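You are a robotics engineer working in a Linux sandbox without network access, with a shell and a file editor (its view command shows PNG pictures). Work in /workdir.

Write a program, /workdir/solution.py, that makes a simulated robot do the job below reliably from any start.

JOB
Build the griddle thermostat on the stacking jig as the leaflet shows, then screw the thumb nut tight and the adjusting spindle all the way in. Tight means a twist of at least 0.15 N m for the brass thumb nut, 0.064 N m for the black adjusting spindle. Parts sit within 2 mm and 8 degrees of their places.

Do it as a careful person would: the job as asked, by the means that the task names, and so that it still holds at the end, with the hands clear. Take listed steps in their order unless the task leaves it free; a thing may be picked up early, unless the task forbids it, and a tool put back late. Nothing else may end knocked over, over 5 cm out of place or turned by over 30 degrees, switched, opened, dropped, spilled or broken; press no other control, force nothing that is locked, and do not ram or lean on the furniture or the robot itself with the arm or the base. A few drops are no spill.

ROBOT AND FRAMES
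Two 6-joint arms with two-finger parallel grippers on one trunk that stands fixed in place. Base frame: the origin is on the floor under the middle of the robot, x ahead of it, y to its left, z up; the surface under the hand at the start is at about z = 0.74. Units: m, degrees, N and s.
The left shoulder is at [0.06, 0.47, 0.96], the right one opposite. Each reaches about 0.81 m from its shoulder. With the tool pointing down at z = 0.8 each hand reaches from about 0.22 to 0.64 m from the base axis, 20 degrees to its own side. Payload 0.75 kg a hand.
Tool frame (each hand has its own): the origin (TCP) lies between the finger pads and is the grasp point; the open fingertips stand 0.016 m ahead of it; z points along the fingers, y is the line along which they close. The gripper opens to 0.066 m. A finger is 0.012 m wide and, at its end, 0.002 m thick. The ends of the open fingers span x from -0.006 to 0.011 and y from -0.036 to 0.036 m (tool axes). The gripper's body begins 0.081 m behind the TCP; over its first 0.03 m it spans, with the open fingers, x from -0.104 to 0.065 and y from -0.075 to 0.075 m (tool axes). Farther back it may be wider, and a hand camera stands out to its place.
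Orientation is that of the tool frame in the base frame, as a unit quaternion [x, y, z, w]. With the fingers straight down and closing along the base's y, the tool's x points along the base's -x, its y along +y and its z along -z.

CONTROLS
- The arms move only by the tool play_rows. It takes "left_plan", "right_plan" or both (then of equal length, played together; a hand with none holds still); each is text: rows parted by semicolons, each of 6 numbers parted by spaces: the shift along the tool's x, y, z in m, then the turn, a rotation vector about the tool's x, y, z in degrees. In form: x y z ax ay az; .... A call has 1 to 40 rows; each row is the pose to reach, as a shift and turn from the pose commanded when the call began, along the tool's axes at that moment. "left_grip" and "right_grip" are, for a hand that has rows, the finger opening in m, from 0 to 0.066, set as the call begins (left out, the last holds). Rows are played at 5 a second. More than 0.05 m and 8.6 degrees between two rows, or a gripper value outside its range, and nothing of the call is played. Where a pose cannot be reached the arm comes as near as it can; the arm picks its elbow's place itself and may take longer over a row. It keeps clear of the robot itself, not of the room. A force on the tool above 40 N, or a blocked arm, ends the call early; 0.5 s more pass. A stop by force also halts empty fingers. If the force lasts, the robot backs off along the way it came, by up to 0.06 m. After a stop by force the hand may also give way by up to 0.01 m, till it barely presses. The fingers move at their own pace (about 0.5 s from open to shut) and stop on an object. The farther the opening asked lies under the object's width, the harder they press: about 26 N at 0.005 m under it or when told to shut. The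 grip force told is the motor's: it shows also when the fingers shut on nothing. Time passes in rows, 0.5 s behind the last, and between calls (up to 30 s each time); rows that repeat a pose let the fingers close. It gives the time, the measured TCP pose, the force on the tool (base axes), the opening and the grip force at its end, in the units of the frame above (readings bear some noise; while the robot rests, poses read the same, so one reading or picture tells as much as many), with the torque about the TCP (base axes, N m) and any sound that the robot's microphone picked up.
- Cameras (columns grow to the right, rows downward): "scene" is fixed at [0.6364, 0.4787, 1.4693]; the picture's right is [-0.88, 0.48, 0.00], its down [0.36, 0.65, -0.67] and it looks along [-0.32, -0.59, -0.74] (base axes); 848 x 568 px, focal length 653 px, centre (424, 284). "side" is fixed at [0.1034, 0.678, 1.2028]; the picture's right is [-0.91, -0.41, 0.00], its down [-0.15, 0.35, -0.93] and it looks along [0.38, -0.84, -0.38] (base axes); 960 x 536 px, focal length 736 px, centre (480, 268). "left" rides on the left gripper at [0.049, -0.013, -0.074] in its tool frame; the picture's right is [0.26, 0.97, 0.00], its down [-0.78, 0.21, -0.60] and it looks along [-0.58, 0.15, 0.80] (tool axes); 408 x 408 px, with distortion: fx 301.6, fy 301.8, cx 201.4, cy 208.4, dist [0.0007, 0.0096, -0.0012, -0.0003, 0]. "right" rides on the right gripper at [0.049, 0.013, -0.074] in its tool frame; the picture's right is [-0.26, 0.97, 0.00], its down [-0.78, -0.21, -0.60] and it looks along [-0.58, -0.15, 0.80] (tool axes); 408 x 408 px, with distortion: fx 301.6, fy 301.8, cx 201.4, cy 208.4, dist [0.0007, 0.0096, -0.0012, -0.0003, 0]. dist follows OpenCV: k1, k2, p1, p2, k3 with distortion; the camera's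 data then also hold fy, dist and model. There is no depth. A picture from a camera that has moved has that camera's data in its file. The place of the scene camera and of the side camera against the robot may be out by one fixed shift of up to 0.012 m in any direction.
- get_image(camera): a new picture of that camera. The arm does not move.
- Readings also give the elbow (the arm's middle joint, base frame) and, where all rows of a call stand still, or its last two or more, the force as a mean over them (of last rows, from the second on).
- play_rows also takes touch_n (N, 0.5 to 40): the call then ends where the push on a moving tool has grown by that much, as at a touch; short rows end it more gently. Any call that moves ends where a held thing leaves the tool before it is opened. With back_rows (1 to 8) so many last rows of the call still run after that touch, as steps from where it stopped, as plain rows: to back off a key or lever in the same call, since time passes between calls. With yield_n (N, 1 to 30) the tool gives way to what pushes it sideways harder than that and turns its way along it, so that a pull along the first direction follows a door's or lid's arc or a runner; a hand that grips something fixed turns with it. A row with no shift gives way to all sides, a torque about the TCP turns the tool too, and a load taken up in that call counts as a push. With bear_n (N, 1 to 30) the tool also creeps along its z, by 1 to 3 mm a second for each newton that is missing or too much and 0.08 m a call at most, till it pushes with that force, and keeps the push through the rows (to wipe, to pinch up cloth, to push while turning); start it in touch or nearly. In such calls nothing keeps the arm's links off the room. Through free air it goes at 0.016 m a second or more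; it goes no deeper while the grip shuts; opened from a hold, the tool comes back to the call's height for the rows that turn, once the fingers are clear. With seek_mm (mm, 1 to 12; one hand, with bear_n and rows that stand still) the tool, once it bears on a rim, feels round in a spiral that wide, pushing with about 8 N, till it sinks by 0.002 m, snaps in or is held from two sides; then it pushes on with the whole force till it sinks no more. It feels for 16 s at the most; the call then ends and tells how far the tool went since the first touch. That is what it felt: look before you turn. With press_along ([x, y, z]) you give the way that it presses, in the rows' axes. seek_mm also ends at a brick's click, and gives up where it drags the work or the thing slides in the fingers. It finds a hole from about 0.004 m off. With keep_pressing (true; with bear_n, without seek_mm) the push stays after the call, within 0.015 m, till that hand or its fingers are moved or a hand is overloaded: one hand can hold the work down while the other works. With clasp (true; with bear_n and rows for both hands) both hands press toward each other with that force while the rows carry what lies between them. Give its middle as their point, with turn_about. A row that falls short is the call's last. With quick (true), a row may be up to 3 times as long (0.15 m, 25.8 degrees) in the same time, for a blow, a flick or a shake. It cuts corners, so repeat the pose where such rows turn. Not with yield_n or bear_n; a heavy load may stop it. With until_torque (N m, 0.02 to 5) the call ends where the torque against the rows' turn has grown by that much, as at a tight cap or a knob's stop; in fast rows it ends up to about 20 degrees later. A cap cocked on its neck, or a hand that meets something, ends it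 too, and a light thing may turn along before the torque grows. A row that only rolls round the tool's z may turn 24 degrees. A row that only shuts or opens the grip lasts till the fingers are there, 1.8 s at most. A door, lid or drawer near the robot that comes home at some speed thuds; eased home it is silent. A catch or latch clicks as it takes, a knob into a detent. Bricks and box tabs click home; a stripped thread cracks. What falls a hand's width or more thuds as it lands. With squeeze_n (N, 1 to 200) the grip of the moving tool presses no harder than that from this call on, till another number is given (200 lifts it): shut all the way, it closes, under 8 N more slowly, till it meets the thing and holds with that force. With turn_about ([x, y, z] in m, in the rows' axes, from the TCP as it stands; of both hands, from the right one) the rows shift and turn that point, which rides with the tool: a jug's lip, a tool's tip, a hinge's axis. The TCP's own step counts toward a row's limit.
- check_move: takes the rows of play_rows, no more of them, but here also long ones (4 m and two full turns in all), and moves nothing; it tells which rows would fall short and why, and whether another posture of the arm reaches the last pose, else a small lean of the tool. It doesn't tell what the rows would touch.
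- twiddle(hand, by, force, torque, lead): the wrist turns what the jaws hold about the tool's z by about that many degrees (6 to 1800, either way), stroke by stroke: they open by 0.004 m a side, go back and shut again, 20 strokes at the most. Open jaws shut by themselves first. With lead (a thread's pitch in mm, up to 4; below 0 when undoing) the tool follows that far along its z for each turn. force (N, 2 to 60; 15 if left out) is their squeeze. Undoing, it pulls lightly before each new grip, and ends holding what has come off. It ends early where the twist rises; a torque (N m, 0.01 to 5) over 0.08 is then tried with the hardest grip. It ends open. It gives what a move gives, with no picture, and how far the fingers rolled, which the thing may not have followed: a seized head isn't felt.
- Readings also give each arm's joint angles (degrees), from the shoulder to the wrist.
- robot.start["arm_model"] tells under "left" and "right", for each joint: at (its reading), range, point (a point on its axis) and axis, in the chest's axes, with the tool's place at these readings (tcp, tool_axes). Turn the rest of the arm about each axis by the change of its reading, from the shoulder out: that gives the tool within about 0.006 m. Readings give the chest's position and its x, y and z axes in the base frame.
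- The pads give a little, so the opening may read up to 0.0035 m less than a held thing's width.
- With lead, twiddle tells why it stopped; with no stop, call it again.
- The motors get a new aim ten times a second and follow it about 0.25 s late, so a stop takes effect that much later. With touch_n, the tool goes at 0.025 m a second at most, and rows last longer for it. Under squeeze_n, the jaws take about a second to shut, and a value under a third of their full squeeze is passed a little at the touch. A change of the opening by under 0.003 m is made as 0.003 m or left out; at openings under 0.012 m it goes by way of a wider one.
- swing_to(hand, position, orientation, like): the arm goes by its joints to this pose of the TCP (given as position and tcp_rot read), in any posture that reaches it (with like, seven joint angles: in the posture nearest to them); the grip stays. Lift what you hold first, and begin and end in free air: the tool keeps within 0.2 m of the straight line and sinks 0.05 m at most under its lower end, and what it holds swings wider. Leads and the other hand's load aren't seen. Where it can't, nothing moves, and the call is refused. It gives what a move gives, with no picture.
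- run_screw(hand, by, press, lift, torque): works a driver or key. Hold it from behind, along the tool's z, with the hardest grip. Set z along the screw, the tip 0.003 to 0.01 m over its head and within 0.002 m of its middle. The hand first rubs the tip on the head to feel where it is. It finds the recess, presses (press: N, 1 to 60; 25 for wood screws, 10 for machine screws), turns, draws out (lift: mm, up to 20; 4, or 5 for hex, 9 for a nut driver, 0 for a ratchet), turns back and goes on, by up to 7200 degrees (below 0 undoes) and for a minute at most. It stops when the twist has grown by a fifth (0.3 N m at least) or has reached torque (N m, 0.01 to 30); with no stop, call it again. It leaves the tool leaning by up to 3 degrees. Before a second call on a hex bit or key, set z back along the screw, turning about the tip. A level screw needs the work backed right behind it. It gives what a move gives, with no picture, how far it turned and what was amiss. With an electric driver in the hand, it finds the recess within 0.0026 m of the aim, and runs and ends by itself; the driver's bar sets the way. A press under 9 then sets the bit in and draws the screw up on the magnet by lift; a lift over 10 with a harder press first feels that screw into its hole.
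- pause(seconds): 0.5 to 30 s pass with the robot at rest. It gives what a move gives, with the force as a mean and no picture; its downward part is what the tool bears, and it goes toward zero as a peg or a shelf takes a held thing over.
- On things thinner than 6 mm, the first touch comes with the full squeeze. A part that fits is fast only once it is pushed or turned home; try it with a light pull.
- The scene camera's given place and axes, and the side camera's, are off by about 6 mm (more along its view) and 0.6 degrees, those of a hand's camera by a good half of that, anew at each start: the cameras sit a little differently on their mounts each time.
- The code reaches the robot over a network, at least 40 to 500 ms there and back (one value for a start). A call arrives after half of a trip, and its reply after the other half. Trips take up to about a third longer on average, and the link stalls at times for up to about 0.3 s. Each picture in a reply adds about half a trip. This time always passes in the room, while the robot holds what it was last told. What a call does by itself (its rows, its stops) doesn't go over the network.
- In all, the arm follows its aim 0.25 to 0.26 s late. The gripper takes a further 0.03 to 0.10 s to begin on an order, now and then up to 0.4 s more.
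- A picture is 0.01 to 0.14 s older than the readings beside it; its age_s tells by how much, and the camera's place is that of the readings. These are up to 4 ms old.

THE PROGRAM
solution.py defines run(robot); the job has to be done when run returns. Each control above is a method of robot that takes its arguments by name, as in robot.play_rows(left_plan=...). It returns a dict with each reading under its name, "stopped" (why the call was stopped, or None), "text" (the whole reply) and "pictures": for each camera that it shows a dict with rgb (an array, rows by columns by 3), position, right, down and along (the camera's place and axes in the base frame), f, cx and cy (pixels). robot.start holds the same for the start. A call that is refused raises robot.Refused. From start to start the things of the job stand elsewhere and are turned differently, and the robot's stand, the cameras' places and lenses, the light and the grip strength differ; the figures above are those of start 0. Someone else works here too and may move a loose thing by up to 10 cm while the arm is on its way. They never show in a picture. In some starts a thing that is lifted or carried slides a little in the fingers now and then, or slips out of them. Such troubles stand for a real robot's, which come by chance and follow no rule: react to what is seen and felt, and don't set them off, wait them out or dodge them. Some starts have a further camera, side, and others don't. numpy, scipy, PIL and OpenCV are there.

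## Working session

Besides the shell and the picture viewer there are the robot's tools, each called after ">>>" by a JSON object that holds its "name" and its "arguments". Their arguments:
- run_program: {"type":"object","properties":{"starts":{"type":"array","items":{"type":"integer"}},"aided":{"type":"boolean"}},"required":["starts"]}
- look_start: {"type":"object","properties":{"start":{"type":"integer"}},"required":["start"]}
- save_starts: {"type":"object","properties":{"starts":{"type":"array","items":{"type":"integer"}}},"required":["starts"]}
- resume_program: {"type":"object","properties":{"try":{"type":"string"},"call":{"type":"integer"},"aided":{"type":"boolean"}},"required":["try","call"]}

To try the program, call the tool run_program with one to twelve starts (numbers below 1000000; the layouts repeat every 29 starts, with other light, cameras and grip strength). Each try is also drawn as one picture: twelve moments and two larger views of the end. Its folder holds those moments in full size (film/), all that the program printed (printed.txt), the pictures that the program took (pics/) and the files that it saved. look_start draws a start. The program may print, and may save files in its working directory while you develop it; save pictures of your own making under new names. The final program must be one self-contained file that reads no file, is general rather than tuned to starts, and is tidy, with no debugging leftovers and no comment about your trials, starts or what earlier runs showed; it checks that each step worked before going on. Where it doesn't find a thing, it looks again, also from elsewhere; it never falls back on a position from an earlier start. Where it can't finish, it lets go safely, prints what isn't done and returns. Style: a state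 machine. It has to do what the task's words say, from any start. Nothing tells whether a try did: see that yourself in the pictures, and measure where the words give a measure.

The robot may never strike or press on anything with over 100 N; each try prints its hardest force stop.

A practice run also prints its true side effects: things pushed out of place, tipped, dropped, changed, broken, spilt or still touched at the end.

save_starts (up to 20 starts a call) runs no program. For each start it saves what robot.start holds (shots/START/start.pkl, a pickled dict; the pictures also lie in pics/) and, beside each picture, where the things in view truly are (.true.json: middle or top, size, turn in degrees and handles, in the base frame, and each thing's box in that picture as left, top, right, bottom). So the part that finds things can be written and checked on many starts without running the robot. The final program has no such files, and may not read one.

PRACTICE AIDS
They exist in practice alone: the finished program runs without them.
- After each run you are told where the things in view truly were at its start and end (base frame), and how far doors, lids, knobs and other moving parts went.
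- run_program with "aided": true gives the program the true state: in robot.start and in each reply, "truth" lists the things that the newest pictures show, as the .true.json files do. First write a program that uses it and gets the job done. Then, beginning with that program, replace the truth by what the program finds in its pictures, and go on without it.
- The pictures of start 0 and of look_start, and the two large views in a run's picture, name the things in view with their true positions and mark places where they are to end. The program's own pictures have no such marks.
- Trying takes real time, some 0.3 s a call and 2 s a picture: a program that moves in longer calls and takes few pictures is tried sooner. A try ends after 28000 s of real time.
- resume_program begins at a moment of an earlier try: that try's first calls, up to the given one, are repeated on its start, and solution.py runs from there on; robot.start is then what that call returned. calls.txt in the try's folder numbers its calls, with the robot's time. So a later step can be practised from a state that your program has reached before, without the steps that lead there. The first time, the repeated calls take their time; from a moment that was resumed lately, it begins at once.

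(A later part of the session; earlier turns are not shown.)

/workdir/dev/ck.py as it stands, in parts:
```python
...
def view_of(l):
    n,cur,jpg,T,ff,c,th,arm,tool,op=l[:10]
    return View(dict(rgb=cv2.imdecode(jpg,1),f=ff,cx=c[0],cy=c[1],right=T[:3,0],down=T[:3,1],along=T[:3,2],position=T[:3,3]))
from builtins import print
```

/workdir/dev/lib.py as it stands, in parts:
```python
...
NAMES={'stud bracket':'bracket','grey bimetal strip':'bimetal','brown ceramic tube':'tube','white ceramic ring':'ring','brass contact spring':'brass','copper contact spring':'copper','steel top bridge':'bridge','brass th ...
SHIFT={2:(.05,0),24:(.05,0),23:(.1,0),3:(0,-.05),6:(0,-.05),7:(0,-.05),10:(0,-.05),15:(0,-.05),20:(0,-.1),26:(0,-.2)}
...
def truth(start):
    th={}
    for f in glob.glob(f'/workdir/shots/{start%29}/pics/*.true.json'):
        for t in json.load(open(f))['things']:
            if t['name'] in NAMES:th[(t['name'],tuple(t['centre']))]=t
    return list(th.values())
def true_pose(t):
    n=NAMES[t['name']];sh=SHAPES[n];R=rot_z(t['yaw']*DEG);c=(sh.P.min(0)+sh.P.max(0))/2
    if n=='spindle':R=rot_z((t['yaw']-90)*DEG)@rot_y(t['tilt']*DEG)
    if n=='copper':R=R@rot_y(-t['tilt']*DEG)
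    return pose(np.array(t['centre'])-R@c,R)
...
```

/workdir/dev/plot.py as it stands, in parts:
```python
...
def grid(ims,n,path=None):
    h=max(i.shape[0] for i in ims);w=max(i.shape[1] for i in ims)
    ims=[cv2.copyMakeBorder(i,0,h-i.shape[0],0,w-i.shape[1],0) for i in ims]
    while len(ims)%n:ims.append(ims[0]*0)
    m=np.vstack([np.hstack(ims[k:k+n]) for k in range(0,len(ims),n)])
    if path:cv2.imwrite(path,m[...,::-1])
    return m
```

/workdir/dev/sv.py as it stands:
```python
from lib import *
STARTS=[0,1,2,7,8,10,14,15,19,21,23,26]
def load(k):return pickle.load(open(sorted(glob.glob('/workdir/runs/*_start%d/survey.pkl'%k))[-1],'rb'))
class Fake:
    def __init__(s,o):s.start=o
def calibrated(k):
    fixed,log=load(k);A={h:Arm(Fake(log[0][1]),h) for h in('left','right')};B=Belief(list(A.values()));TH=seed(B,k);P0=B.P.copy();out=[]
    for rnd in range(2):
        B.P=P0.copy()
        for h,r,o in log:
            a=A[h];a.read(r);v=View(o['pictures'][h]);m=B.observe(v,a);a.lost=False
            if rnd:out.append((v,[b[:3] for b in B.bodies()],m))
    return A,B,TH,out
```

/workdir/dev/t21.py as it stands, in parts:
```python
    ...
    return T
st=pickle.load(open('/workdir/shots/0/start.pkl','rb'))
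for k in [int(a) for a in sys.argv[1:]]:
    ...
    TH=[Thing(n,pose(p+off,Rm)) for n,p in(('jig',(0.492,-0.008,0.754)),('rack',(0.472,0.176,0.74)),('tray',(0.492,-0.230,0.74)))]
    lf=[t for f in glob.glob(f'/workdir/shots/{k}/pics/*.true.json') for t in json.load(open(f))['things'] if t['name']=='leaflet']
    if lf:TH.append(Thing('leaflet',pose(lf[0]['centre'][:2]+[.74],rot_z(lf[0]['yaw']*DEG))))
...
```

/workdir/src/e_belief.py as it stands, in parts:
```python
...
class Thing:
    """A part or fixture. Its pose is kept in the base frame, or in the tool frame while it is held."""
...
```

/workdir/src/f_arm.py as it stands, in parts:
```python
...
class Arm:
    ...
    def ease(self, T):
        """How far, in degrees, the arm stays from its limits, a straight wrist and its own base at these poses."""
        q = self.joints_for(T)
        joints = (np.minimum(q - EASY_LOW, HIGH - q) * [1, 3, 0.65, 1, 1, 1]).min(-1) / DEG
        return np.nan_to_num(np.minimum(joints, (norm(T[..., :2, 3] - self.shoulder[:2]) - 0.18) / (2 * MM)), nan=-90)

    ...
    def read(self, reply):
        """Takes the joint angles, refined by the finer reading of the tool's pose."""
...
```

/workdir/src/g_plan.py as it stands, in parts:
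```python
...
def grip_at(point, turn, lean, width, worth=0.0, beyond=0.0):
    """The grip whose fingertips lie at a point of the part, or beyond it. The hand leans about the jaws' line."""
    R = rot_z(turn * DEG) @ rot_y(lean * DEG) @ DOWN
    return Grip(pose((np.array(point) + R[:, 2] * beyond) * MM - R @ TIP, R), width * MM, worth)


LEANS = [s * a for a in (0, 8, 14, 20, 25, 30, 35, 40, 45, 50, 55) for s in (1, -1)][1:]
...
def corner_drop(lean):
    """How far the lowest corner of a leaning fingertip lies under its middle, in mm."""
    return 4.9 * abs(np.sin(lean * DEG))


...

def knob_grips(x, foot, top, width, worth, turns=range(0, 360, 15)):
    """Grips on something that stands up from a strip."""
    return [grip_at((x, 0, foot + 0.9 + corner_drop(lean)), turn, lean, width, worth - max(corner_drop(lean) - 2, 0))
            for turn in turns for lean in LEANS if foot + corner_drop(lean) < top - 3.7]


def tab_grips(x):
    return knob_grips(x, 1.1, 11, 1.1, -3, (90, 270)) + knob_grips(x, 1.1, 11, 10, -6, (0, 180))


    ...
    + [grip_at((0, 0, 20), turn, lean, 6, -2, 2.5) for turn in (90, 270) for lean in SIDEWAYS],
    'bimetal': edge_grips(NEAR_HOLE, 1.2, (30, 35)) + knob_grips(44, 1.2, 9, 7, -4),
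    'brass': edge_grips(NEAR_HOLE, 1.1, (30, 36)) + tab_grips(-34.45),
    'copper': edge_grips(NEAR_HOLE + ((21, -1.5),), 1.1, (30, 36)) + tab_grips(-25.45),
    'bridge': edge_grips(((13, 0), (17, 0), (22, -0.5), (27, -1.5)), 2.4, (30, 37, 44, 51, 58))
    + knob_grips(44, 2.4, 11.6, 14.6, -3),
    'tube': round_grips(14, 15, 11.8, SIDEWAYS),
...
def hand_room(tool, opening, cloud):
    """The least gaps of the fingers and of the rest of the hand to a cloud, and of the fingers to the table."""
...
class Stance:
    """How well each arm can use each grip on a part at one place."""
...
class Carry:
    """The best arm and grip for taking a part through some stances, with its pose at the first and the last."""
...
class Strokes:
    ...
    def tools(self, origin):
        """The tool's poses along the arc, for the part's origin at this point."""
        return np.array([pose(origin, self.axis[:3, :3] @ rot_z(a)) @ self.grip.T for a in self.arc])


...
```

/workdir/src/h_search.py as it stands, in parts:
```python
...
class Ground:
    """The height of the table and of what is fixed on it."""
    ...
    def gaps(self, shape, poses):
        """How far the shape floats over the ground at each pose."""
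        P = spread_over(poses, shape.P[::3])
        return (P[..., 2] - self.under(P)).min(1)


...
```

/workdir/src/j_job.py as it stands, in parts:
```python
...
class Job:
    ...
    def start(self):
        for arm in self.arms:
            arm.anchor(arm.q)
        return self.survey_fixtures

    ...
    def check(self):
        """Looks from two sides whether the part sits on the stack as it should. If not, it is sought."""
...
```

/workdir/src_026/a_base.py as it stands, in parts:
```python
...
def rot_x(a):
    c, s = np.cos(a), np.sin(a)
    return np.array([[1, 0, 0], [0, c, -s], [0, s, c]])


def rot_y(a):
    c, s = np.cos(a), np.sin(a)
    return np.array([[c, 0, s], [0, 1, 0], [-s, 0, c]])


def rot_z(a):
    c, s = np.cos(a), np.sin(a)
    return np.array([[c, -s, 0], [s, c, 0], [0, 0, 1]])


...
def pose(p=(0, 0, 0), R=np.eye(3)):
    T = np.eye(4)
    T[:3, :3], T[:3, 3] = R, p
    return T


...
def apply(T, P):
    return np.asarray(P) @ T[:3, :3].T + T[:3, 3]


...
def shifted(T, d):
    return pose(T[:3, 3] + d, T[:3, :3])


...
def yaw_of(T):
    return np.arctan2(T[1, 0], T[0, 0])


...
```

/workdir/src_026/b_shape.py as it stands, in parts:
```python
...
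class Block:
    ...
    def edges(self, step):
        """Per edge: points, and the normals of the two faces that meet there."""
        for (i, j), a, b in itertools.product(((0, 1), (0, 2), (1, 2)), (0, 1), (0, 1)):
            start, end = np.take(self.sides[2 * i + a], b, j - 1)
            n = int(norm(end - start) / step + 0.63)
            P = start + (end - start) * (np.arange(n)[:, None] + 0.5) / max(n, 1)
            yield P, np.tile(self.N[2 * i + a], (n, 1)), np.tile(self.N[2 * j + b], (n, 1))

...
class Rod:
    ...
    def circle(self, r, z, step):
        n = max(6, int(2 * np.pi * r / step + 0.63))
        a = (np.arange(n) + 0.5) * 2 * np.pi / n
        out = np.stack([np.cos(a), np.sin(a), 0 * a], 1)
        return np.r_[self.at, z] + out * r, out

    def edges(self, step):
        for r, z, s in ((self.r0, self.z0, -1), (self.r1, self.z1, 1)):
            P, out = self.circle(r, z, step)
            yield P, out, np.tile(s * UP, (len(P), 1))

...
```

View /workdir/v/a.png

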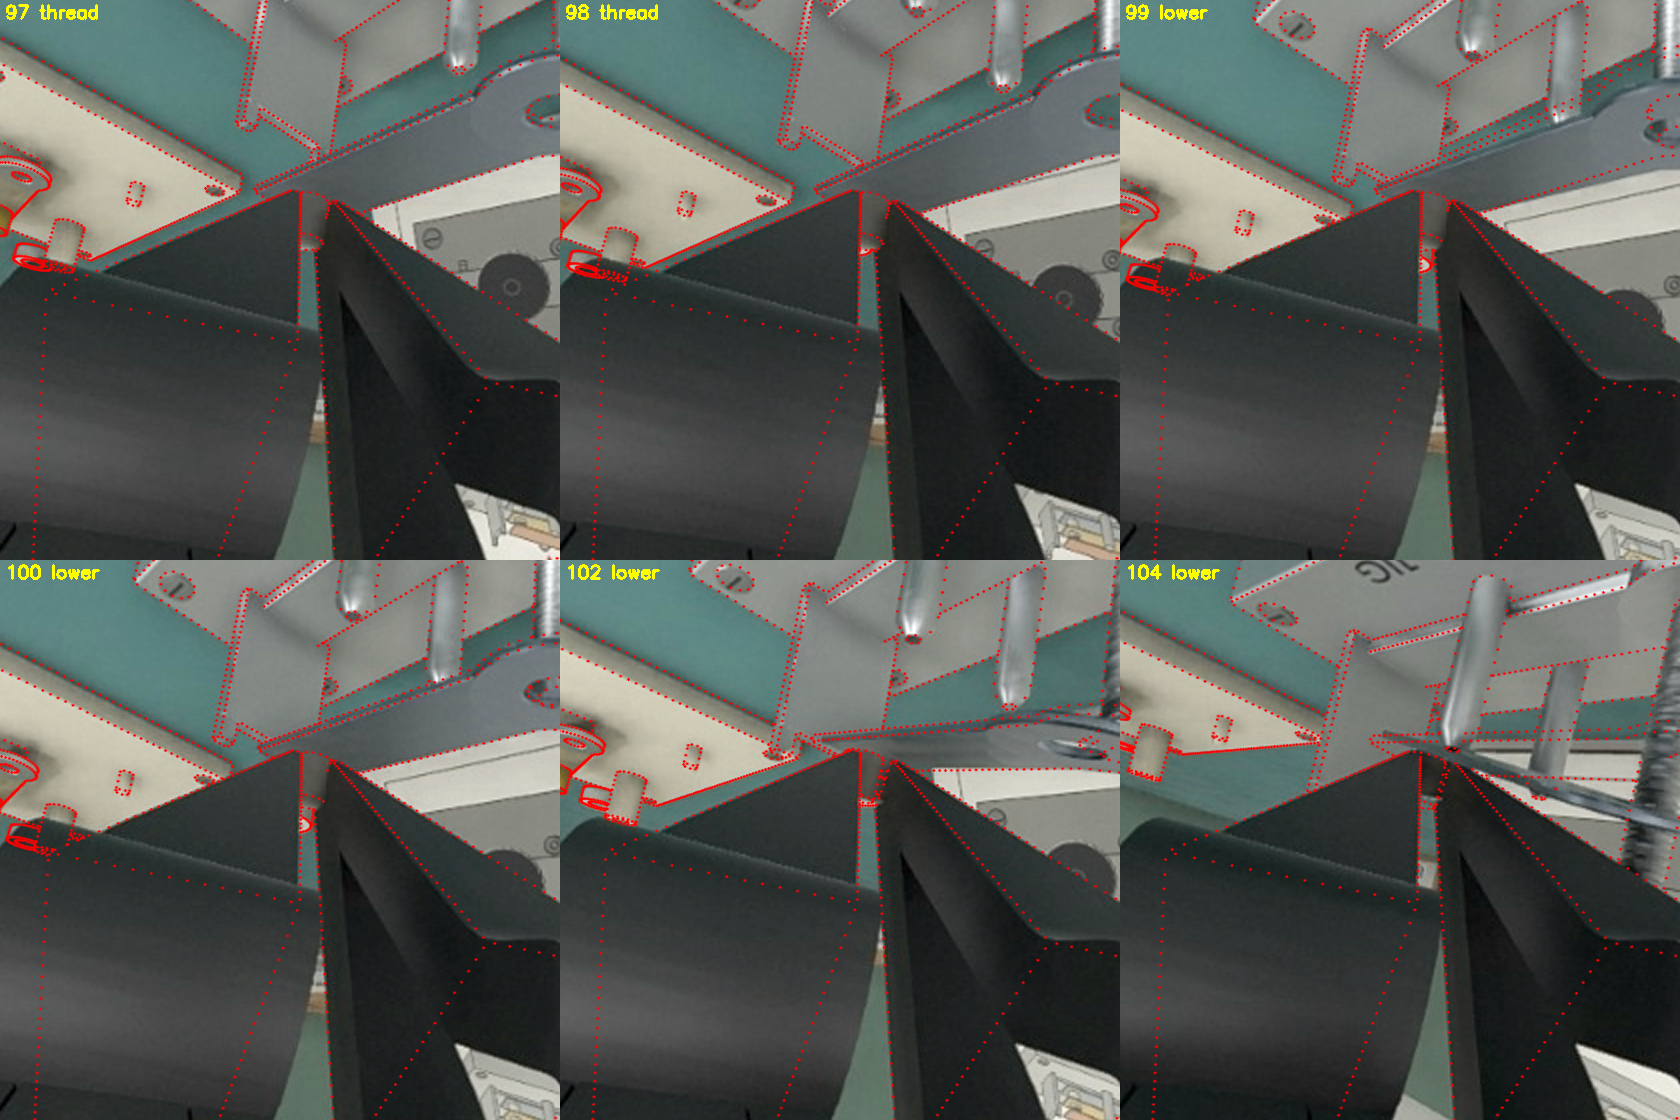

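```bash
cd /workdir && for f in runs/02[467]_start*/log.txt; do awk -v f=$f '/== route/{k=$7} /carry goal/{if(k!="" && k~/bimetal|brass|copper|bridge/){print f,k,$0; k=""}} /== plan/{k=""}' $f; done | sed 's/runs\///; s/\/log.txt//' | awk '{$3="";$4="";print}' | sort -k2,2 | cut -c1-150
```

```text
024_start29 bimetal   left score -2.3 tip [13.9 -0.0 -0.4] z [ 0.49 -0.01 -0.87] w16 to [502.5 -7.2 760.4] y-90
024_start30 bimetal   left score -2.4 tip [13.8 -0.0 -1.9] z [ 0.34 0.01 -0.94] w16 to [492.5 3.7 760.7] y-88
026_start29 bimetal   left score -3.0 tip [13.5 -0.7 -1.1] z [ 0.49 -0. -0.87] w16 to [504.1 -7.2 760.7] y-90
026_start33 bimetal   left score -2.9 tip [14.6 -0.0 -1.1] z [ 0.49 -0.01 -0.87] w16 to [487.7 -7.9 760.7] y-91
026_start34 bimetal   left score -2.8 tip [13.9 -0.0 -1.0] z [ 0.41 -0.01 -0.91] w16 to [486.0 -7.6 760.8] y-91
026_start37 bimetal   left score -3.7 tip [13.6 -0.3 -0.4] z [ 0.55 -0.02 -0.83] w16 to [499.1 -13.4 760.7] y-91
026_start38 bimetal   left score -3.4 tip [15.1 -0.1 -1.4] z [ 0.49 -0.02 -0.87] w16 to [495.1 -7.2 760.5] y-90
026_start39 bimetal   right score -1.6 tip [42.9 0.0 0.7] z [-0.02 -0.01 -1. ] w7 to [494.2 -60.4 760.5] y-91
026_start39 bimetal   right score -1.6 tip [43.0 0.0 0.4] z [-0. -0.01 -1. ] w7 to [494.1 -60.3 760.5] y-91
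026_start55 bimetal   right score -0.0 tip [44.6 -0.0 2.7] z [ 0.01 -0. -1. ] w7 to [497.4 -209.6 756.7] y-90
027_start59 bimetal   left score -2.1 tip [14.9 -0.0 -1.1] z [ 0.42 0.02 -0.91] w16 to [488.6 -2.5 760.7] y-90
027_start60 bimetal   left score -9.6 tip [43.3 -0.1 5.1] z [ 0.53 0.31 -0.79] w7 to [542.8 -11.5 772.5] y-90
027_start62 bimetal   left score -3.2 tip [13.8 -0.0 -1.6] z [ 0.42 -0.01 -0.91] w16 to [487.5 -7.7 760.6] y-90
027_start67 bimetal   left score -2.3 tip [14.5 -0.0 0.1] z [ 0.49 0.01 -0.87] w16 to [496.8 -8.4 760.6] y-90
027_start69 bimetal   left score -3.5 tip [13.7 -0.6 -1.5] z [ 0.47 0.01 -0.88] w16 to [496.6 -12.5 760.7] y-90
027_start70 bimetal   left score -4.8 tip [17.6 -0.1 0.5] z [ 0.49 -0. -0.87] w16 to [491.7 -7.7 756.5] y-89
027_start74 bimetal   left score -3.4 tip [16.8 -0.1 -0.2] z [ 0.49 -0. -0.87] w16 to [496.0 -8.3 756.6] y-90
027_start75 bimetal   left score -3.3 tip [10.7 -0.0 -1.9] z [ 0.41 0.01 -0.91] w16 to [491.3 -8.9 760.5] y-89
027_start76 bimetal   left score -2.3 tip [14.5 0.1 -0.8] z [ 0.49 0.01 -0.87] w16 to [489.2 -7.1 760.5] y-91
027_start84 bimetal   right score -0.6 tip [44.6 -0.0 1.6] z [ 0. -0.01 -1. ] w7 to [494.3 -213.8 756.7] y-90
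024_start29 brass   left score -2.4 tip [14.2 -0.1 -0.3] z [ 0.51 -0. -0.86] w16 to [502.6 -7.7 769.6] y-90
024_start30 brass   left score -2.8 tip [13.6 -0.1 -2.8] z [ 0.35 -0. -0.94] w16 to [492.6 3.8 769.9] y-89
026_start29 brass   left score -2.4 tip [14.1 -0.1 -0.7] z [ 0.51 0. -0.86] w16 to [504.1 -7.9 769.8] y-90
026_start33 brass   left score -2.0 tip [15.1 -0.1 -0.4] z [ 0.53 0.01 -0.85] w16 to [487.4 -8.6 765.8] y-90
026_start33 brass   left score -2.3 tip [14.3 -0.1 -0.4] z [ 0.5 -0.01 -0.86] w16 to [487.4 -8.6 765.8] y-90
026_start34 brass   left score -1.3 tip [14.1 -0.1 -0.8] z [ 0.43 0. -0.9 ] w16 to [485.5 -7.9 766.0] y-90
026_start37 brass   left score -2.5 tip [14.3 -0.5 -0.7] z [ 0.56 0.03 -0.83] w16 to [499.4 -13.2 769.9] y-91
026_start39 brass   left score -1.1 tip [-34.2 -1.7 5.1] z [-0. 0.61 -0.79] w1 to [493.5 -60.3 765.7] y-90
026_start55 brass   right score -3.0 tip [11.9 -0.1 -0.2] z [-0.23 -0.01 -0.97] w16 to [497.4 -210.0 769.9] y-90
027_start59 brass   left score -2.1 tip [13.9 -0.1 -1.0] z [ 0.41 -0. -0.91] w16 to [488.4 -3.3 769.8] y-89
027_start62 brass   left score -2.9 tip [13.9 -0.1 -1.0] z [ 0.43 -0.01 -0.9 ] w16 to [487.7 -8.0 769.8] y-90
027_start67 brass   left score -3.6 tip [13.9 -0.6 -2.2] z [ 0.5 0. -0.87] w16 to [496.8 -9.2 772.7] y-90
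027_start69 brass   left score -2.6 tip [14.0 -0.1 -0.5] z [ 0.5 -0.01 -0.86] w16 to [497.0 -12.3 765.9] y-90
027_start70 brass   left score -2.4 tip [13.4 -0.1 -0.2] z [ 0.51 0.01 -0.86] w16 to [492.3 -7.5 769.7] y-90
027_start74 brass   left score -2.4 tip [14.0 -0.1 -0.3] z [ 0.5 0. -0.87] w16 to [495.7 -9.1 769.7] y-90
027_start75 brass   left score -1.9 tip [14.7 -0.1 -0.3] z [ 0.51 0. -0.86] w16 to [491.5 -8.4 765.6] y-90
027_start76 brass   left score -2.4 tip [14.1 -0.1 -1.1] z [ 0.51 -0. -0.86] w16 to [489.0 -7.5 769.7] y-90
027_start84 brass   right score -2.6 tip [11.5 -0.2 -1.6] z [-0.22 0. -0.97] w16 to [494.4 -213.4 769.9] y-91
024_start29 bridge   right score -0.4 tip [16.7 0.0 -1.4] z [-0.35 -0.01 -0.94] w16 to [502.5 -7.3 784.0] y-89
024_start30 bridge   right score -0.1 tip [22.0 -0.0 -1.6] z [-0.25 -0. -0.97] w16 to [492.7 3.8 784.3] y-89
026_start29 bridge   right score -0.4 tip [16.4 0.0 -2.3] z [-0.36 0.01 -0.93] w16 to [504.1 -7.3 784.2] y-89
026_start33 bridge   right score -0.1 tip [16.7 -0.0 -2.1] z [-0.25 -0. -0.97] w16 to [487.7 -7.9 784.2] y-90
026_start34 bridge   right score -0.1 tip [17.3 0.0 -2.3] z [-0.24 0.01 -0.97] w16 to [485.4 -8.0 784.4] y-90
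026_start37 bridge   right score -0.5 tip [27.5 -0.1 -2.6] z [-0.24 -0.01 -0.97] w16 to [498.5 -13.6 784.2] y-91
026_start39 bridge   left score -5.7 tip [12.1 0.1 1.0] z [ 0.76 -0. -0.65] w16 to [493.4 -60.1 784.1] y-91
027_start59 bridge   right score -1.0 tip [22.4 0.1 -1.6] z [-0.35 0.01 -0.94] w16 to [488.6 -3.2 784.2] y-89
027_start62 bridge   right score -0.1 tip [16.4 -0.0 -2.0] z [-0.24 0. -0.97] w16 to [487.5 -8.4 784.1] y-89
027_start67 bridge   right score -0.3 tip [17.6 -0.1 -2.1] z [-0.34 -0. -0.94] w16 to [497.0 -9.0 784.1] y-90
027_start69 bridge   right score -0.4 tip [22.7 0.0 -1.8] z [-0.25 0.01 -0.97] w16 to [496.5 -12.7 784.3] y-91
027_start70 bridge   right score -0.7 tip [21.9 0.0 -1.5] z [-0.35 0.01 -0.94] w16 to [492.4 -7.7 784.1] y-90
027_start74 bridge   right score 0.2 tip [43.9 0.0 3.8] z [-0.03 0.13 -0.99] w15 to [495.3 -9.0 784.1] y-90
027_start76 bridge   right score -0.8 tip [27.0 -0.0 -3.1] z [-0.25 0. -0.97] w16 to [488.8 -7.5 784.1] y-90
027_start84 bridge   right score -0.5 tip [17.6 0.0 -1.9] z [ 0.4 0. -0.91] w16 to [494.1 -213.3 784.3] y-90
024_start29 copper   left score -0.4 tip [-25.6 0.8 4.2] z [ 0.01 0.38 -0.93] w1 to [502.7 -7.5 774.7] y-90
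024_start30 copper   left score -0.1 tip [-25.5 -0.4 3.1] z [-0.01 0.23 -0.97] w1 to [492.5 4.0 775.0] y-88
026_start29 copper   left score -1.1 tip [-25.5 -0.9 2.6] z [-0. 0.35 -0.94] w1 to [504.0 -8.0 776.9] y-90
026_start29 copper   right score -5.2 tip [11.8 -0.0 -0.7] z [-0.25 0. -0.97] w16 to [504.1 -8.0 776.9] y-90
026_start33 copper   left score -1.1 tip [15.2 -0.2 -0.0] z [ 0.47 0.01 -0.89] w16 to [487.6 -8.1 774.9] y-90
026_start33 copper   left score -2.2 tip [14.8 -0.1 -0.0] z [ 0.43 -0. -0.9 ] w16 to [487.7 -8.1 774.9] y-91
026_start34 copper   left score -1.4 tip [16.7 -0.0 0.0] z [ 0.43 0.02 -0.9 ] w16 to [484.8 -7.6 777.1] y-88
026_start37 copper   right score -1.3 tip [10.2 -0.0 -0.1] z [-0.42 -0.01 -0.91] w16 to [499.5 -12.8 777.0] y-91
026_start39 copper   left score -3.1 tip [14.9 0.1 1.4] z [ 0.81 0.07 -0.58] w16 to [493.5 -60.2 776.8] y-90
026_start55 copper   right score -2.1 tip [13.6 -0.1 -2.2] z [-0.14 -0.04 -0.99] w16 to [497.2 -210.1 776.9] y-90
027_start59 copper   left score -1.4 tip [14.7 -0.1 0.1] z [ 0.43 -0. -0.9 ] w16 to [488.6 -3.4 776.9] y-90
027_start62 copper   left score -0.6 tip [-25.6 -0.4 3.1] z [-0.01 0.34 -0.94] w1 to [487.7 -8.4 774.9] y-90
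027_start67 copper   right score -1.9 tip [13.8 0.0 -0.5] z [-0.34 -0. -0.94] w16 to [496.9 -9.1 776.8] y-90
027_start69 copper   right score -1.1 tip [11.3 -0.0 -0.5] z [-0.33 -0.01 -0.94] w16 to [496.5 -12.6 777.0] y-89
027_start69 copper   right score -1.6 tip [11.5 -0.0 -0.4] z [-0.33 -0.01 -0.94] w16 to [496.4 -12.6 777.0] y-89
027_start70 copper   left score -1.4 tip [13.6 -0.1 1.4] z [ 0.5 -0. -0.86] w16 to [492.5 -7.4 774.8] y-91
027_start74 copper   right score -0.7 tip [-25.5 -0.2 4.6] z [-0.02 0.49 -0.87] w1 to [495.6 -9.1 774.8] y-90
027_start76 copper   right score -2.8 tip [14.3 -0.0 -1.8] z [-0.25 0. -0.97] w16 to [488.8 -7.6 776.8] y-90
027_start84 copper   right score -0.9 tip [14.3 -0.0 -2.1] z [-0.14 0. -0.99] w16 to [494.5 -213.1 777.0] y-91
```

```bash
cd /workdir && cp -r src src_027 && python3 - <<'E'
import re
p='src/g_plan.py';s=open(p).read()
s=s.replace('''def knob_grips(''','''def eye_grips():
    """Grips across the round end of a strip, which let the hand come from aslant."""
    return [grip_at(rot_z(turn * DEG) @ (-4.9 * np.sin(lean * DEG), 0, corner_drop(lean) - depth), turn, lean, 20, worth)
            for depth, worth in ((3, -2), (1.6, -4)) for turn in np.add.outer((0, 180), (-25, -13, 13, 25)).ravel()
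            for lean in LEANS]


def knob_grips(''')
s=s.replace("""(30, 35)) + knob_grips(44, 1.2, 9, 7, -4),""","""(30, 35)) + eye_grips() + knob_grips(44, 1.2, 9, 7, -5),""")
s=s.replace("""(30, 36)) + tab_grips(-34.45)""","""(30, 36)) + eye_grips() + tab_grips(-34.45)""")
s=s.replace("""(30, 36)) + tab_grips(-25.45)""","""(30, 36)) + eye_grips() + tab_grips(-25.45)""")
s=s.replace("""    + knob_grips(44, 2.4, 11.6, 14.6, -3),""","""    + eye_grips() + knob_grips(44, 2.4, 11.6, 14.6, -3),""")
open(p,'w').write(s)
E
cd dev && export OPENBLAS_NUM_THREADS=1 && (timeout 550 python3 t21.py 2 24 23 20 3 > /tmp/a.txt 2>&1 & timeout 550 python3 t21.py 13 14 17 6 7 15 19 21 22 25 27 28 > /tmp/b.txt 2>&1; wait; cat /tmp/a.txt /tmp/b.txt)
```

```text
2 bimetal goal l -10 w20 h4; brass goal l -5 w1 h0; copper table l -1 w16 h-0 3s
24 bimetal goal l -12 w20 h0; brass goal l -5 w1 h0; copper table l -4 w16 h-0 6s
23 bimetal goal l -15 w20 h4; tube NONE [0.62 0.1  0.75] yaw -98 reach [ 29 253] best -inf -1; brass goal l -11 w1 h0; copper goal r -11 w20 h2; bridge goal r -5 w15 h0 33s
20 bimetal goal r -12 w20 h8; brass table l -3 w1 h-0; bridge goal r -3 w15 h0 15s
3 ring NONE [ 0.63 -0.03  0.74] yaw -67 reach [ 10 747] best -inf 0; brass goal l -6 w1 h0; copper goal r -3 w1 h0; bridge goal r -3 w15 h0 7s
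13 copper goal l -4 w1 h0; bridge goal r -3 w15 h0; spindle NONE [0.51 0.   0.76] yaw -141 reach [ 32 447] best -inf 0 3s
14 copper table r -13 w16 h-0; bridge goal r -4 w15 h0 8s
17 copper table l -2 w16 h-0 3s
6 bracket table r -1 w6 h-0; brass goal l -6 w1 h0; copper goal r -3 w1 h0; bridge goal r -3 w15 h0 4s
7 brass goal l -6 w1 h0; bridge goal r -5 w15 h0 4s
15 brass goal l -6 w1 h0; copper table l -5 w1 h-0; bridge goal r -3 w15 h0 5s
19 bridge goal r -3 w15 h0 3s
21 copper goal l -4 w1 h0; bridge hand r -1 w16 h-0; spindle table l -5 w25 h-0 3s
22 bridge goal r -3 w15 h0 3s
25 copper goal l -4 w1 h0; bridge goal r -3 w15 h0 3s
27  4s
28 copper goal l -4 w1 h0; bridge goal r -3 w15 h0 4s
```

```bash
cd /workdir/dev && cat > lay.py <<'E'
"""layout(k) -> arms, things (true poses), loose"""
from sv import *
STACK=(('bracket',0),('bimetal',2.5),('tube',3.7),('ring',3.7),('brass',11.7),('ring',12.8),('copper',20.8),('ring',21.9),('bridge',30.1),('nut',32.57),('spindle',23.7))
def tp(t,k):
    T=true_pose(t);n=NAMES[t['name']];sh=SHAPES[n];c=np.array(t['centre'])
    if n=='bridge' and t['tilt']>3:
        R={7:rot_x(-42*DEG),14:rot_x(-34*DEG),26:rot_y(13*DEG),17:rot_y(10*DEG),24:rot_y(8*DEG)}.get(k,rot_x(np.pi)@rot_y(11*DEG));R=rot_z(t['yaw']*DEG)@R;T=pose(c-R@sh.centre,R)
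    if n=='tube' and t['tilt']>45:R=rot_z((t['yaw']-90)*DEG)@rot_y(np.pi/2);T=pose(c-R@sh.centre,R)
    return T
st=pickle.load(open('/workdir/shots/0/start.pkl','rb'))
def layout(k):
    A=[Arm(Fake(st),h) for h in('left','right')];off=np.r_[SHIFT.get(k,(0,0)),0];Rm=rot_z(-np.pi/2)
    TH=[Thing(n,pose(p+off,Rm)) for n,p in(('jig',(0.492,-0.008,0.754)),('rack',(0.472,0.176,0.74)),('tray',(0.492,-0.230,0.74)))]
    lf=[t for f in glob.glob(f'/workdir/shots/{k}/pics/*.true.json') for t in json.load(open(f))['things'] if t['name']=='leaflet']
    if lf:TH.append(Thing('leaflet',pose(lf[0]['centre'][:2]+[.74],rot_z(lf[0]['yaw']*DEG))))
    G=Ground(TH[:3]);loose=[Thing(NAMES[t['name']],tp(t,k)) for t in truth(k)]
    for t in loose:t.own[2,3]-=G.gaps(t.shape,t.T[None])[0]
    return A,TH+loose,loose
def upto(k,n):
    """state just before step n"""
    A,TH,loose=layout(k)
    for i,(kind,z) in enumerate(STACK):
        c=[t for t in loose if t.kind==kind];goal=TH[0].T@pose([44*MM*(kind=='spindle'),0,z*MM])
        if i==n:return A,TH,c,goal
        if c:loose.remove(c[0]);c[0].own=goal;c[0].fixed=True
def tell(c,S):
    g=c.grip;i=S.grips.index(g);a=S.arms.index(c.arm);j=S.scores[a,i].argmax();T=S.tools[i,j];S.check(a,i)
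    return '%s tip %s z %s w%.0f worth %.1f | score %.1f ease %.0f/%.0f room %s lift %.0f'%(c.arm.name,np.round(apply(g.T,TIP)*1e3,1),np.round(T[:3,2],2),g.width*1e3,g.worth,S.scores[a,i,j],c.arm.ease(T),c.arm.ease(shifted(T,.07*UP)),np.round(np.array(hand_room(shifted(T,.002*UP),g.width+S.play,S.cloud))*1e3,1),(S.poses[j]-S.poses[0])[2,3]*1e3)
E
cat > t28.py <<'E'
from lay import *
for a in sys.argv[1:]:
    k,n=map(int,a.split(':'));A,TH,c,goal=upto(k,n);p=c[0];O=[t for t in TH if t is not p]
    B,E=Stance(A,p.kind,p.T,O),Stance(A,p.kind,goal,O,seat=True)
    print(k,p.kind,np.round(p.T[:3,3],3),'yaw %.0f'%(yaw_of(p.T)/DEG))
    for name,S in(('begin',B),('end',E)):
        c=Carry(S);print('  ',name,tell(c,S) if c.score>-99 else None)
    c=Carry(B,E)
    if c.score>-99:print('   both',tell(c,B),'\n       ',tell(c,E))
E
export OPENBLAS_NUM_THREADS=1; python3 t28.py 2:1 24:1 23:1 20:1 23:4 23:6 14:6; ls ../shots/3/pics
```

```text
2 bimetal [0.48 0.2  0.76] yaw -90
   begin left tip [14.   0.  -2.3] z [-0.    0.14 -0.99] w16 worth 0.0 | score 0.2 ease 34/32 room [ 8.6 46.5 16. ] lift 0
   end left tip [ 2.2  1.  -0.6] z [ 0.21 -0.45 -0.87] w20 worth -2.0 | score -2.3 ease 18/17 room [ 4.5 28.7 19.5] lift 4
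   both left tip [ 2.2  1.  -0.6] z [ 0.21 -0.45 -0.87] w20 worth -2.0 | score -5.3 ease 16/24 room [ 1.  41.1 16. ] lift 0 
        left tip [ 2.2  1.  -0.6] z [ 0.21 -0.45 -0.87] w20 worth -2.0 | score -2.3 ease 18/17 room [ 4.5 28.7 19.5] lift 4
24 bimetal [0.48 0.2  0.76] yaw -93
   begin left tip [14.   0.  -2.3] z [ 0.01  0.14 -0.99] w16 worth 0.0 | score 0.2 ease 34/32 room [ 8.5 46.5 16. ] lift 0
   end left tip [ 2.2  1.  -0.6] z [ 0.21 -0.45 -0.87] w20 worth -2.0 | score -2.3 ease 18/17 room [ 4.5 28.7 19.5] lift 4
   both left tip [2.2 1.  0.8] z [ 0.19 -0.46 -0.87] w20 worth -4.0 | score -5.2 ease 19/26 room [ 1.  40.2 17.4] lift 0 
        left tip [2.2 1.  0.8] z [ 0.21 -0.45 -0.87] w20 worth -4.0 | score -2.3 ease 18/17 room [ 3.  27.  16.9] lift 0
23 bimetal [0.53 0.2  0.76] yaw -90
   begin left tip [14.   0.  -2.3] z [-0.    0.14 -0.99] w16 worth 0.0 | score 0.2 ease 22/20 room [ 8.6 46.5 16. ] lift 0
   end left tip [3.6 1.7 1. ] z [ 0.35 -0.74 -0.57] w20 worth -2.0 | score -4.0 ease 14/21 room [ 4.4 20.7 19.5] lift 4
   both left tip [3.4 1.6 2.2] z [ 0.32 -0.69 -0.64] w20 worth -4.0 | score -6.3 ease 26/27 room [ 1.2 34.7 17.4] lift 0 
        left tip [3.4 1.6 2.2] z [ 0.32 -0.69 -0.64] w20 worth -4.0 | score -4.8 ease 12/21 room [ 5.5 30.7 20.9] lift 4
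20 bimetal [0.43 0.1  0.76] yaw -90
   begin left tip [14.   0.  -2.3] z [-0.    0.14 -0.99] w16 worth 0.0 | score 0.2 ease 25/23 room [ 8.6 46.5 16. ] lift 0
   end right tip [14.   0.  -2.3] z [-0.   -0.14 -0.99] w16 worth 0.0 | score -1.8 ease 19/17 room [ 3.7 22.3 19.5] lift 4
   both right tip [-2.4  0.6 -0.6] z [ 0.11  0.49 -0.87] w20 worth -2.0 | score -4.1 ease 17/15 room [ 2.1 33.6 16. ] lift 0 
        right tip [-2.4  0.6 -0.6] z [ 0.11  0.49 -0.87] w20 worth -2.0 | score -5.8 ease 27/35 room [ 4.4 16.7 23.5] lift 8
23 brass [0.57 0.19 0.76] yaw -90
   begin left tip [14.   0.  -2.3] z [-0.   -0.14 -0.99] w16 worth 0.0 | score 0.2 ease 20/18 room [ 7.9 52.1 16. ] lift 0
   end left tip [3.4 1.6 0.8] z [ 0.32 -0.69 -0.64] w20 worth -2.0 | score -4.1 ease 15/21 room [ 3.7 38.  28.7] lift 4
   both left tip [-34.4   0.    5.8] z [ 0.77  0.   -0.64] w1 worth -4.8 | score -2.1 ease 19/18 room [14.3 26.  21. ] lift 0 
        left tip [-34.4   0.    5.8] z [ 0.77  0.   -0.64] w1 worth -4.8 | score -4.1 ease 11/18 room [13.2 38.  29.7] lift 0
23 copper [0.39 0.07 0.75] yaw -8
   begin left tip [14.   0.  -0.9] z [ 0.05 -0.01 -1.  ] w16 worth 0.0 | score 0.4 ease 36/34 room [13.6 66.6 19.7] lift 0
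   end left tip [3.4 1.6 0.8] z [ 0.32 -0.69 -0.64] w20 worth -2.0 | score -5.1 ease 17/21 room [ 2.  29.1 33.8] lift 0
   both right tip [-2.9  1.3  1.5] z [-0.12  0.29 -0.95] w20 worth -4.0 | score -2.7 ease 12/10 room [ 8.5 64.   9.8] lift 0 
        right tip [-2.9  1.3  1.5] z [ 0.27  0.58 -0.77] w20 worth -4.0 | score -4.3 ease 17/16 room [ 3.3 16.7 37.2] lift 2
14 copper [ 0.5  -0.07  0.75] yaw -20
   begin right tip [21.   0.  -0.2] z [ 0.23 -0.08 -0.97] w16 worth -4.5 | score -8.5 ease 16/14 room [ 0.8 11.5 14.6] lift 0
   end right tip [11.   0.  -1.3] z [-0.    0.34 -0.94] w16 worth -0.5 | score -1.1 ease 21/18 room [ 4.4 32.5 35.8] lift 2
000_left.json
000_left.png
000_left.true.json
000_right.json
000_right.png
000_right.true.json
000_scene.json
000_scene.png
000_scene.true.json
000_side.json
000_side.png
000_side.true.json
```

```bash
cd /workdir/dev && python3 - <<'E'
from plot import *
import cv2,glob
ims=[]
for k in (3,23,13,14):
    im=cv2.imread(glob.glob(f'/workdir/shots/{k}/pics/*scene.png')[0])[:,:,::-1]
    ims.append(cv2.resize(im[90:450,150:750],None,fx=1.5,fy=1.5,interpolation=cv2.INTER_CUBIC))
grid(ims,2,'/workdir/v/a.png')
E
```

```text
(no output)
```

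View /workdir/v/a.png

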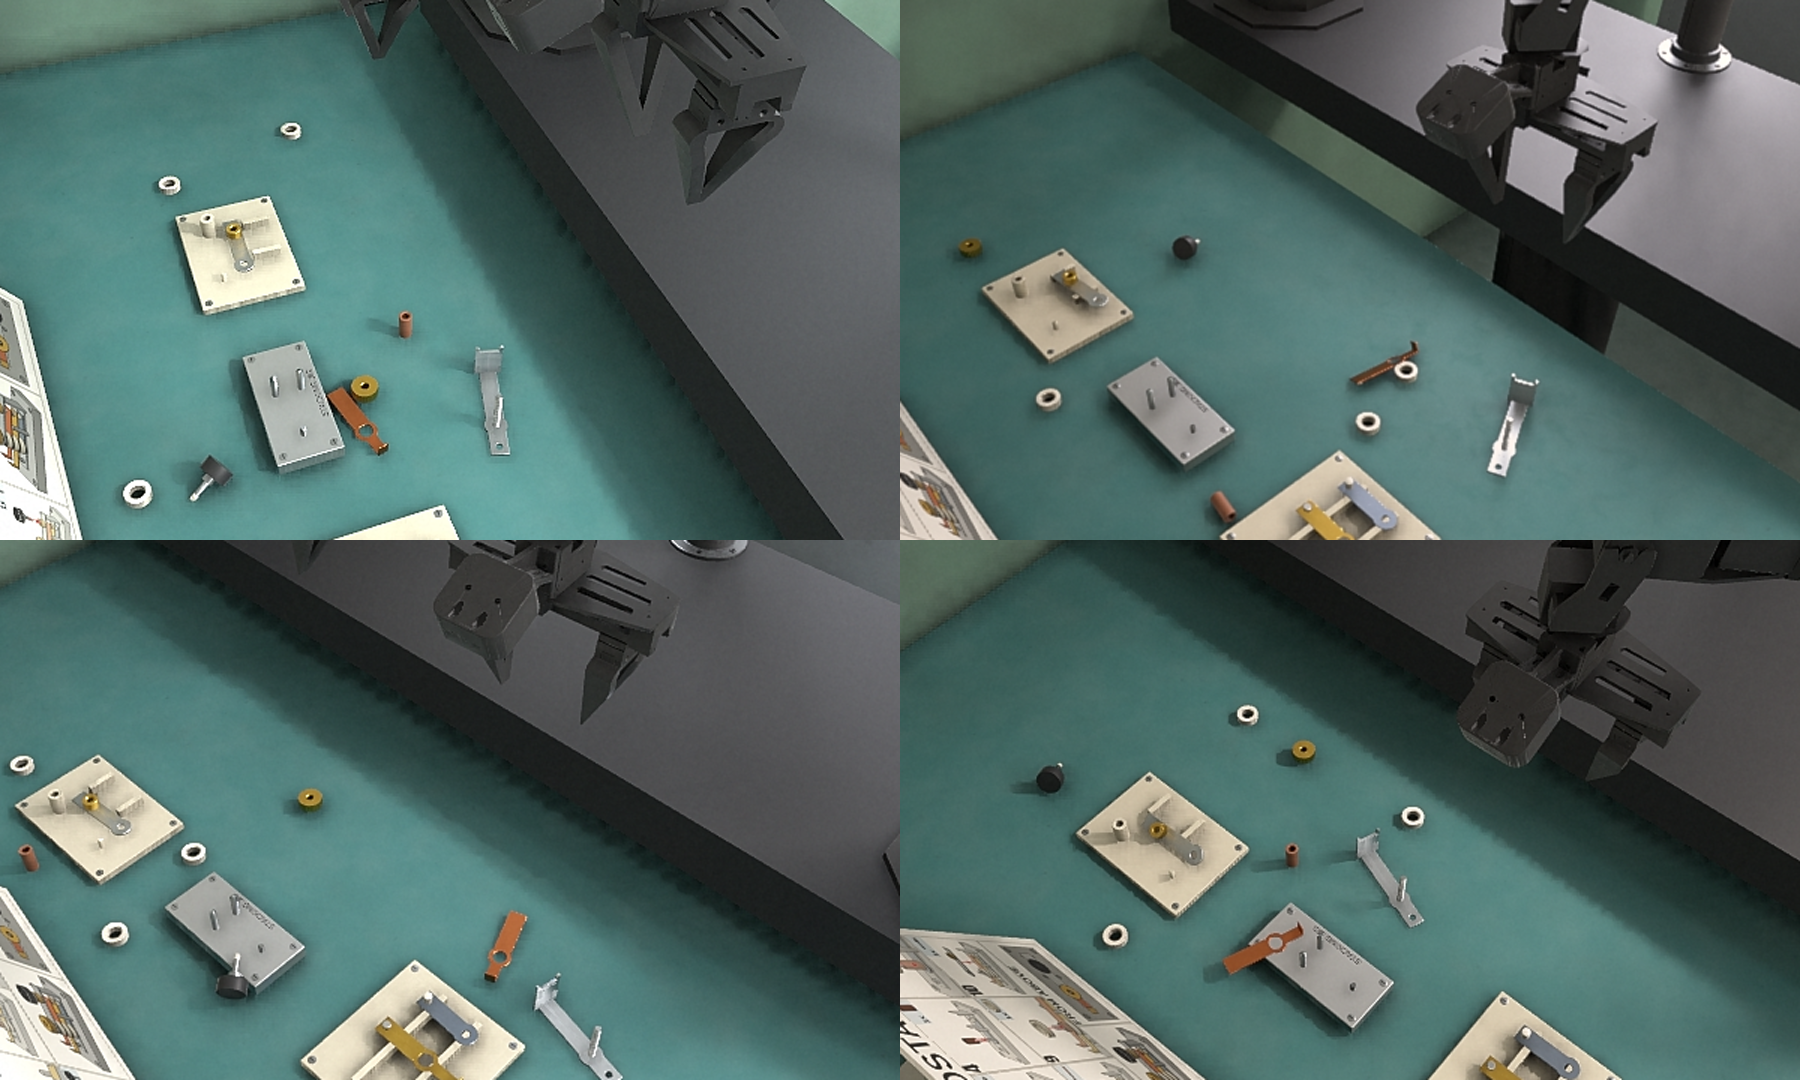

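```bash
cd /workdir/dev && cat > t29.py <<'E'
from lay import *
ims=[]
def box(im,v,T,b,col):
    for P,_,_ in b.edges(0.002):
        C=(apply(T,P)-v['position'])@np.array([v['right'],v['down'],v['along']]).T
        for u in (C[:,:2]/C[:,2:]*v['f']+[v['cx'],v['cy']]):cv2.circle(im,tuple(np.round((u+.5)*4).astype(int)),1,col,-1)
for k,cam,h in [(a.split(':')) for a in sys.argv[1:]]:
    s=pickle.load(open(f'/workdir/shots/{k}/start.pkl','rb'));v=s['pictures'][cam];a=Arm(Fake(s),h)
    im=cv2.resize((255*(v['rgb']/255.)**.55).astype(np.uint8),None,fx=4,fy=4,interpolation=cv2.INTER_CUBIC)
    for b,c in((BODY,(255,0,0)),(JAW_ROOT,(0,255,0))):box(im,v,a.tool,b,c)
    C=(apply(a.tool,[0,0,-.08])-v['position'])@np.array([v['right'],v['down'],v['along']]).T;u=((C[:2]/C[2]*v['f']+[v['cx'],v['cy']])*4).astype(int)
    im=cv2.copyMakeBorder(im,400,400,400,400,0);ims.append(im[max(u[1],0):max(u[1],0)+800,u[0]:u[0]+800])
grid(ims,2,'/workdir/v/a.png')
E
export OPENBLAS_NUM_THREADS=1; for k in 0 1 2 3 4 5 6 7; do ls ../shots/$k/pics | grep -c side.png; done | xargs; python3 t29.py 0:side:left 0:side:right 13:scene:left 14:scene:left
```

```text
1 1 1 1 1 1 1 1
```

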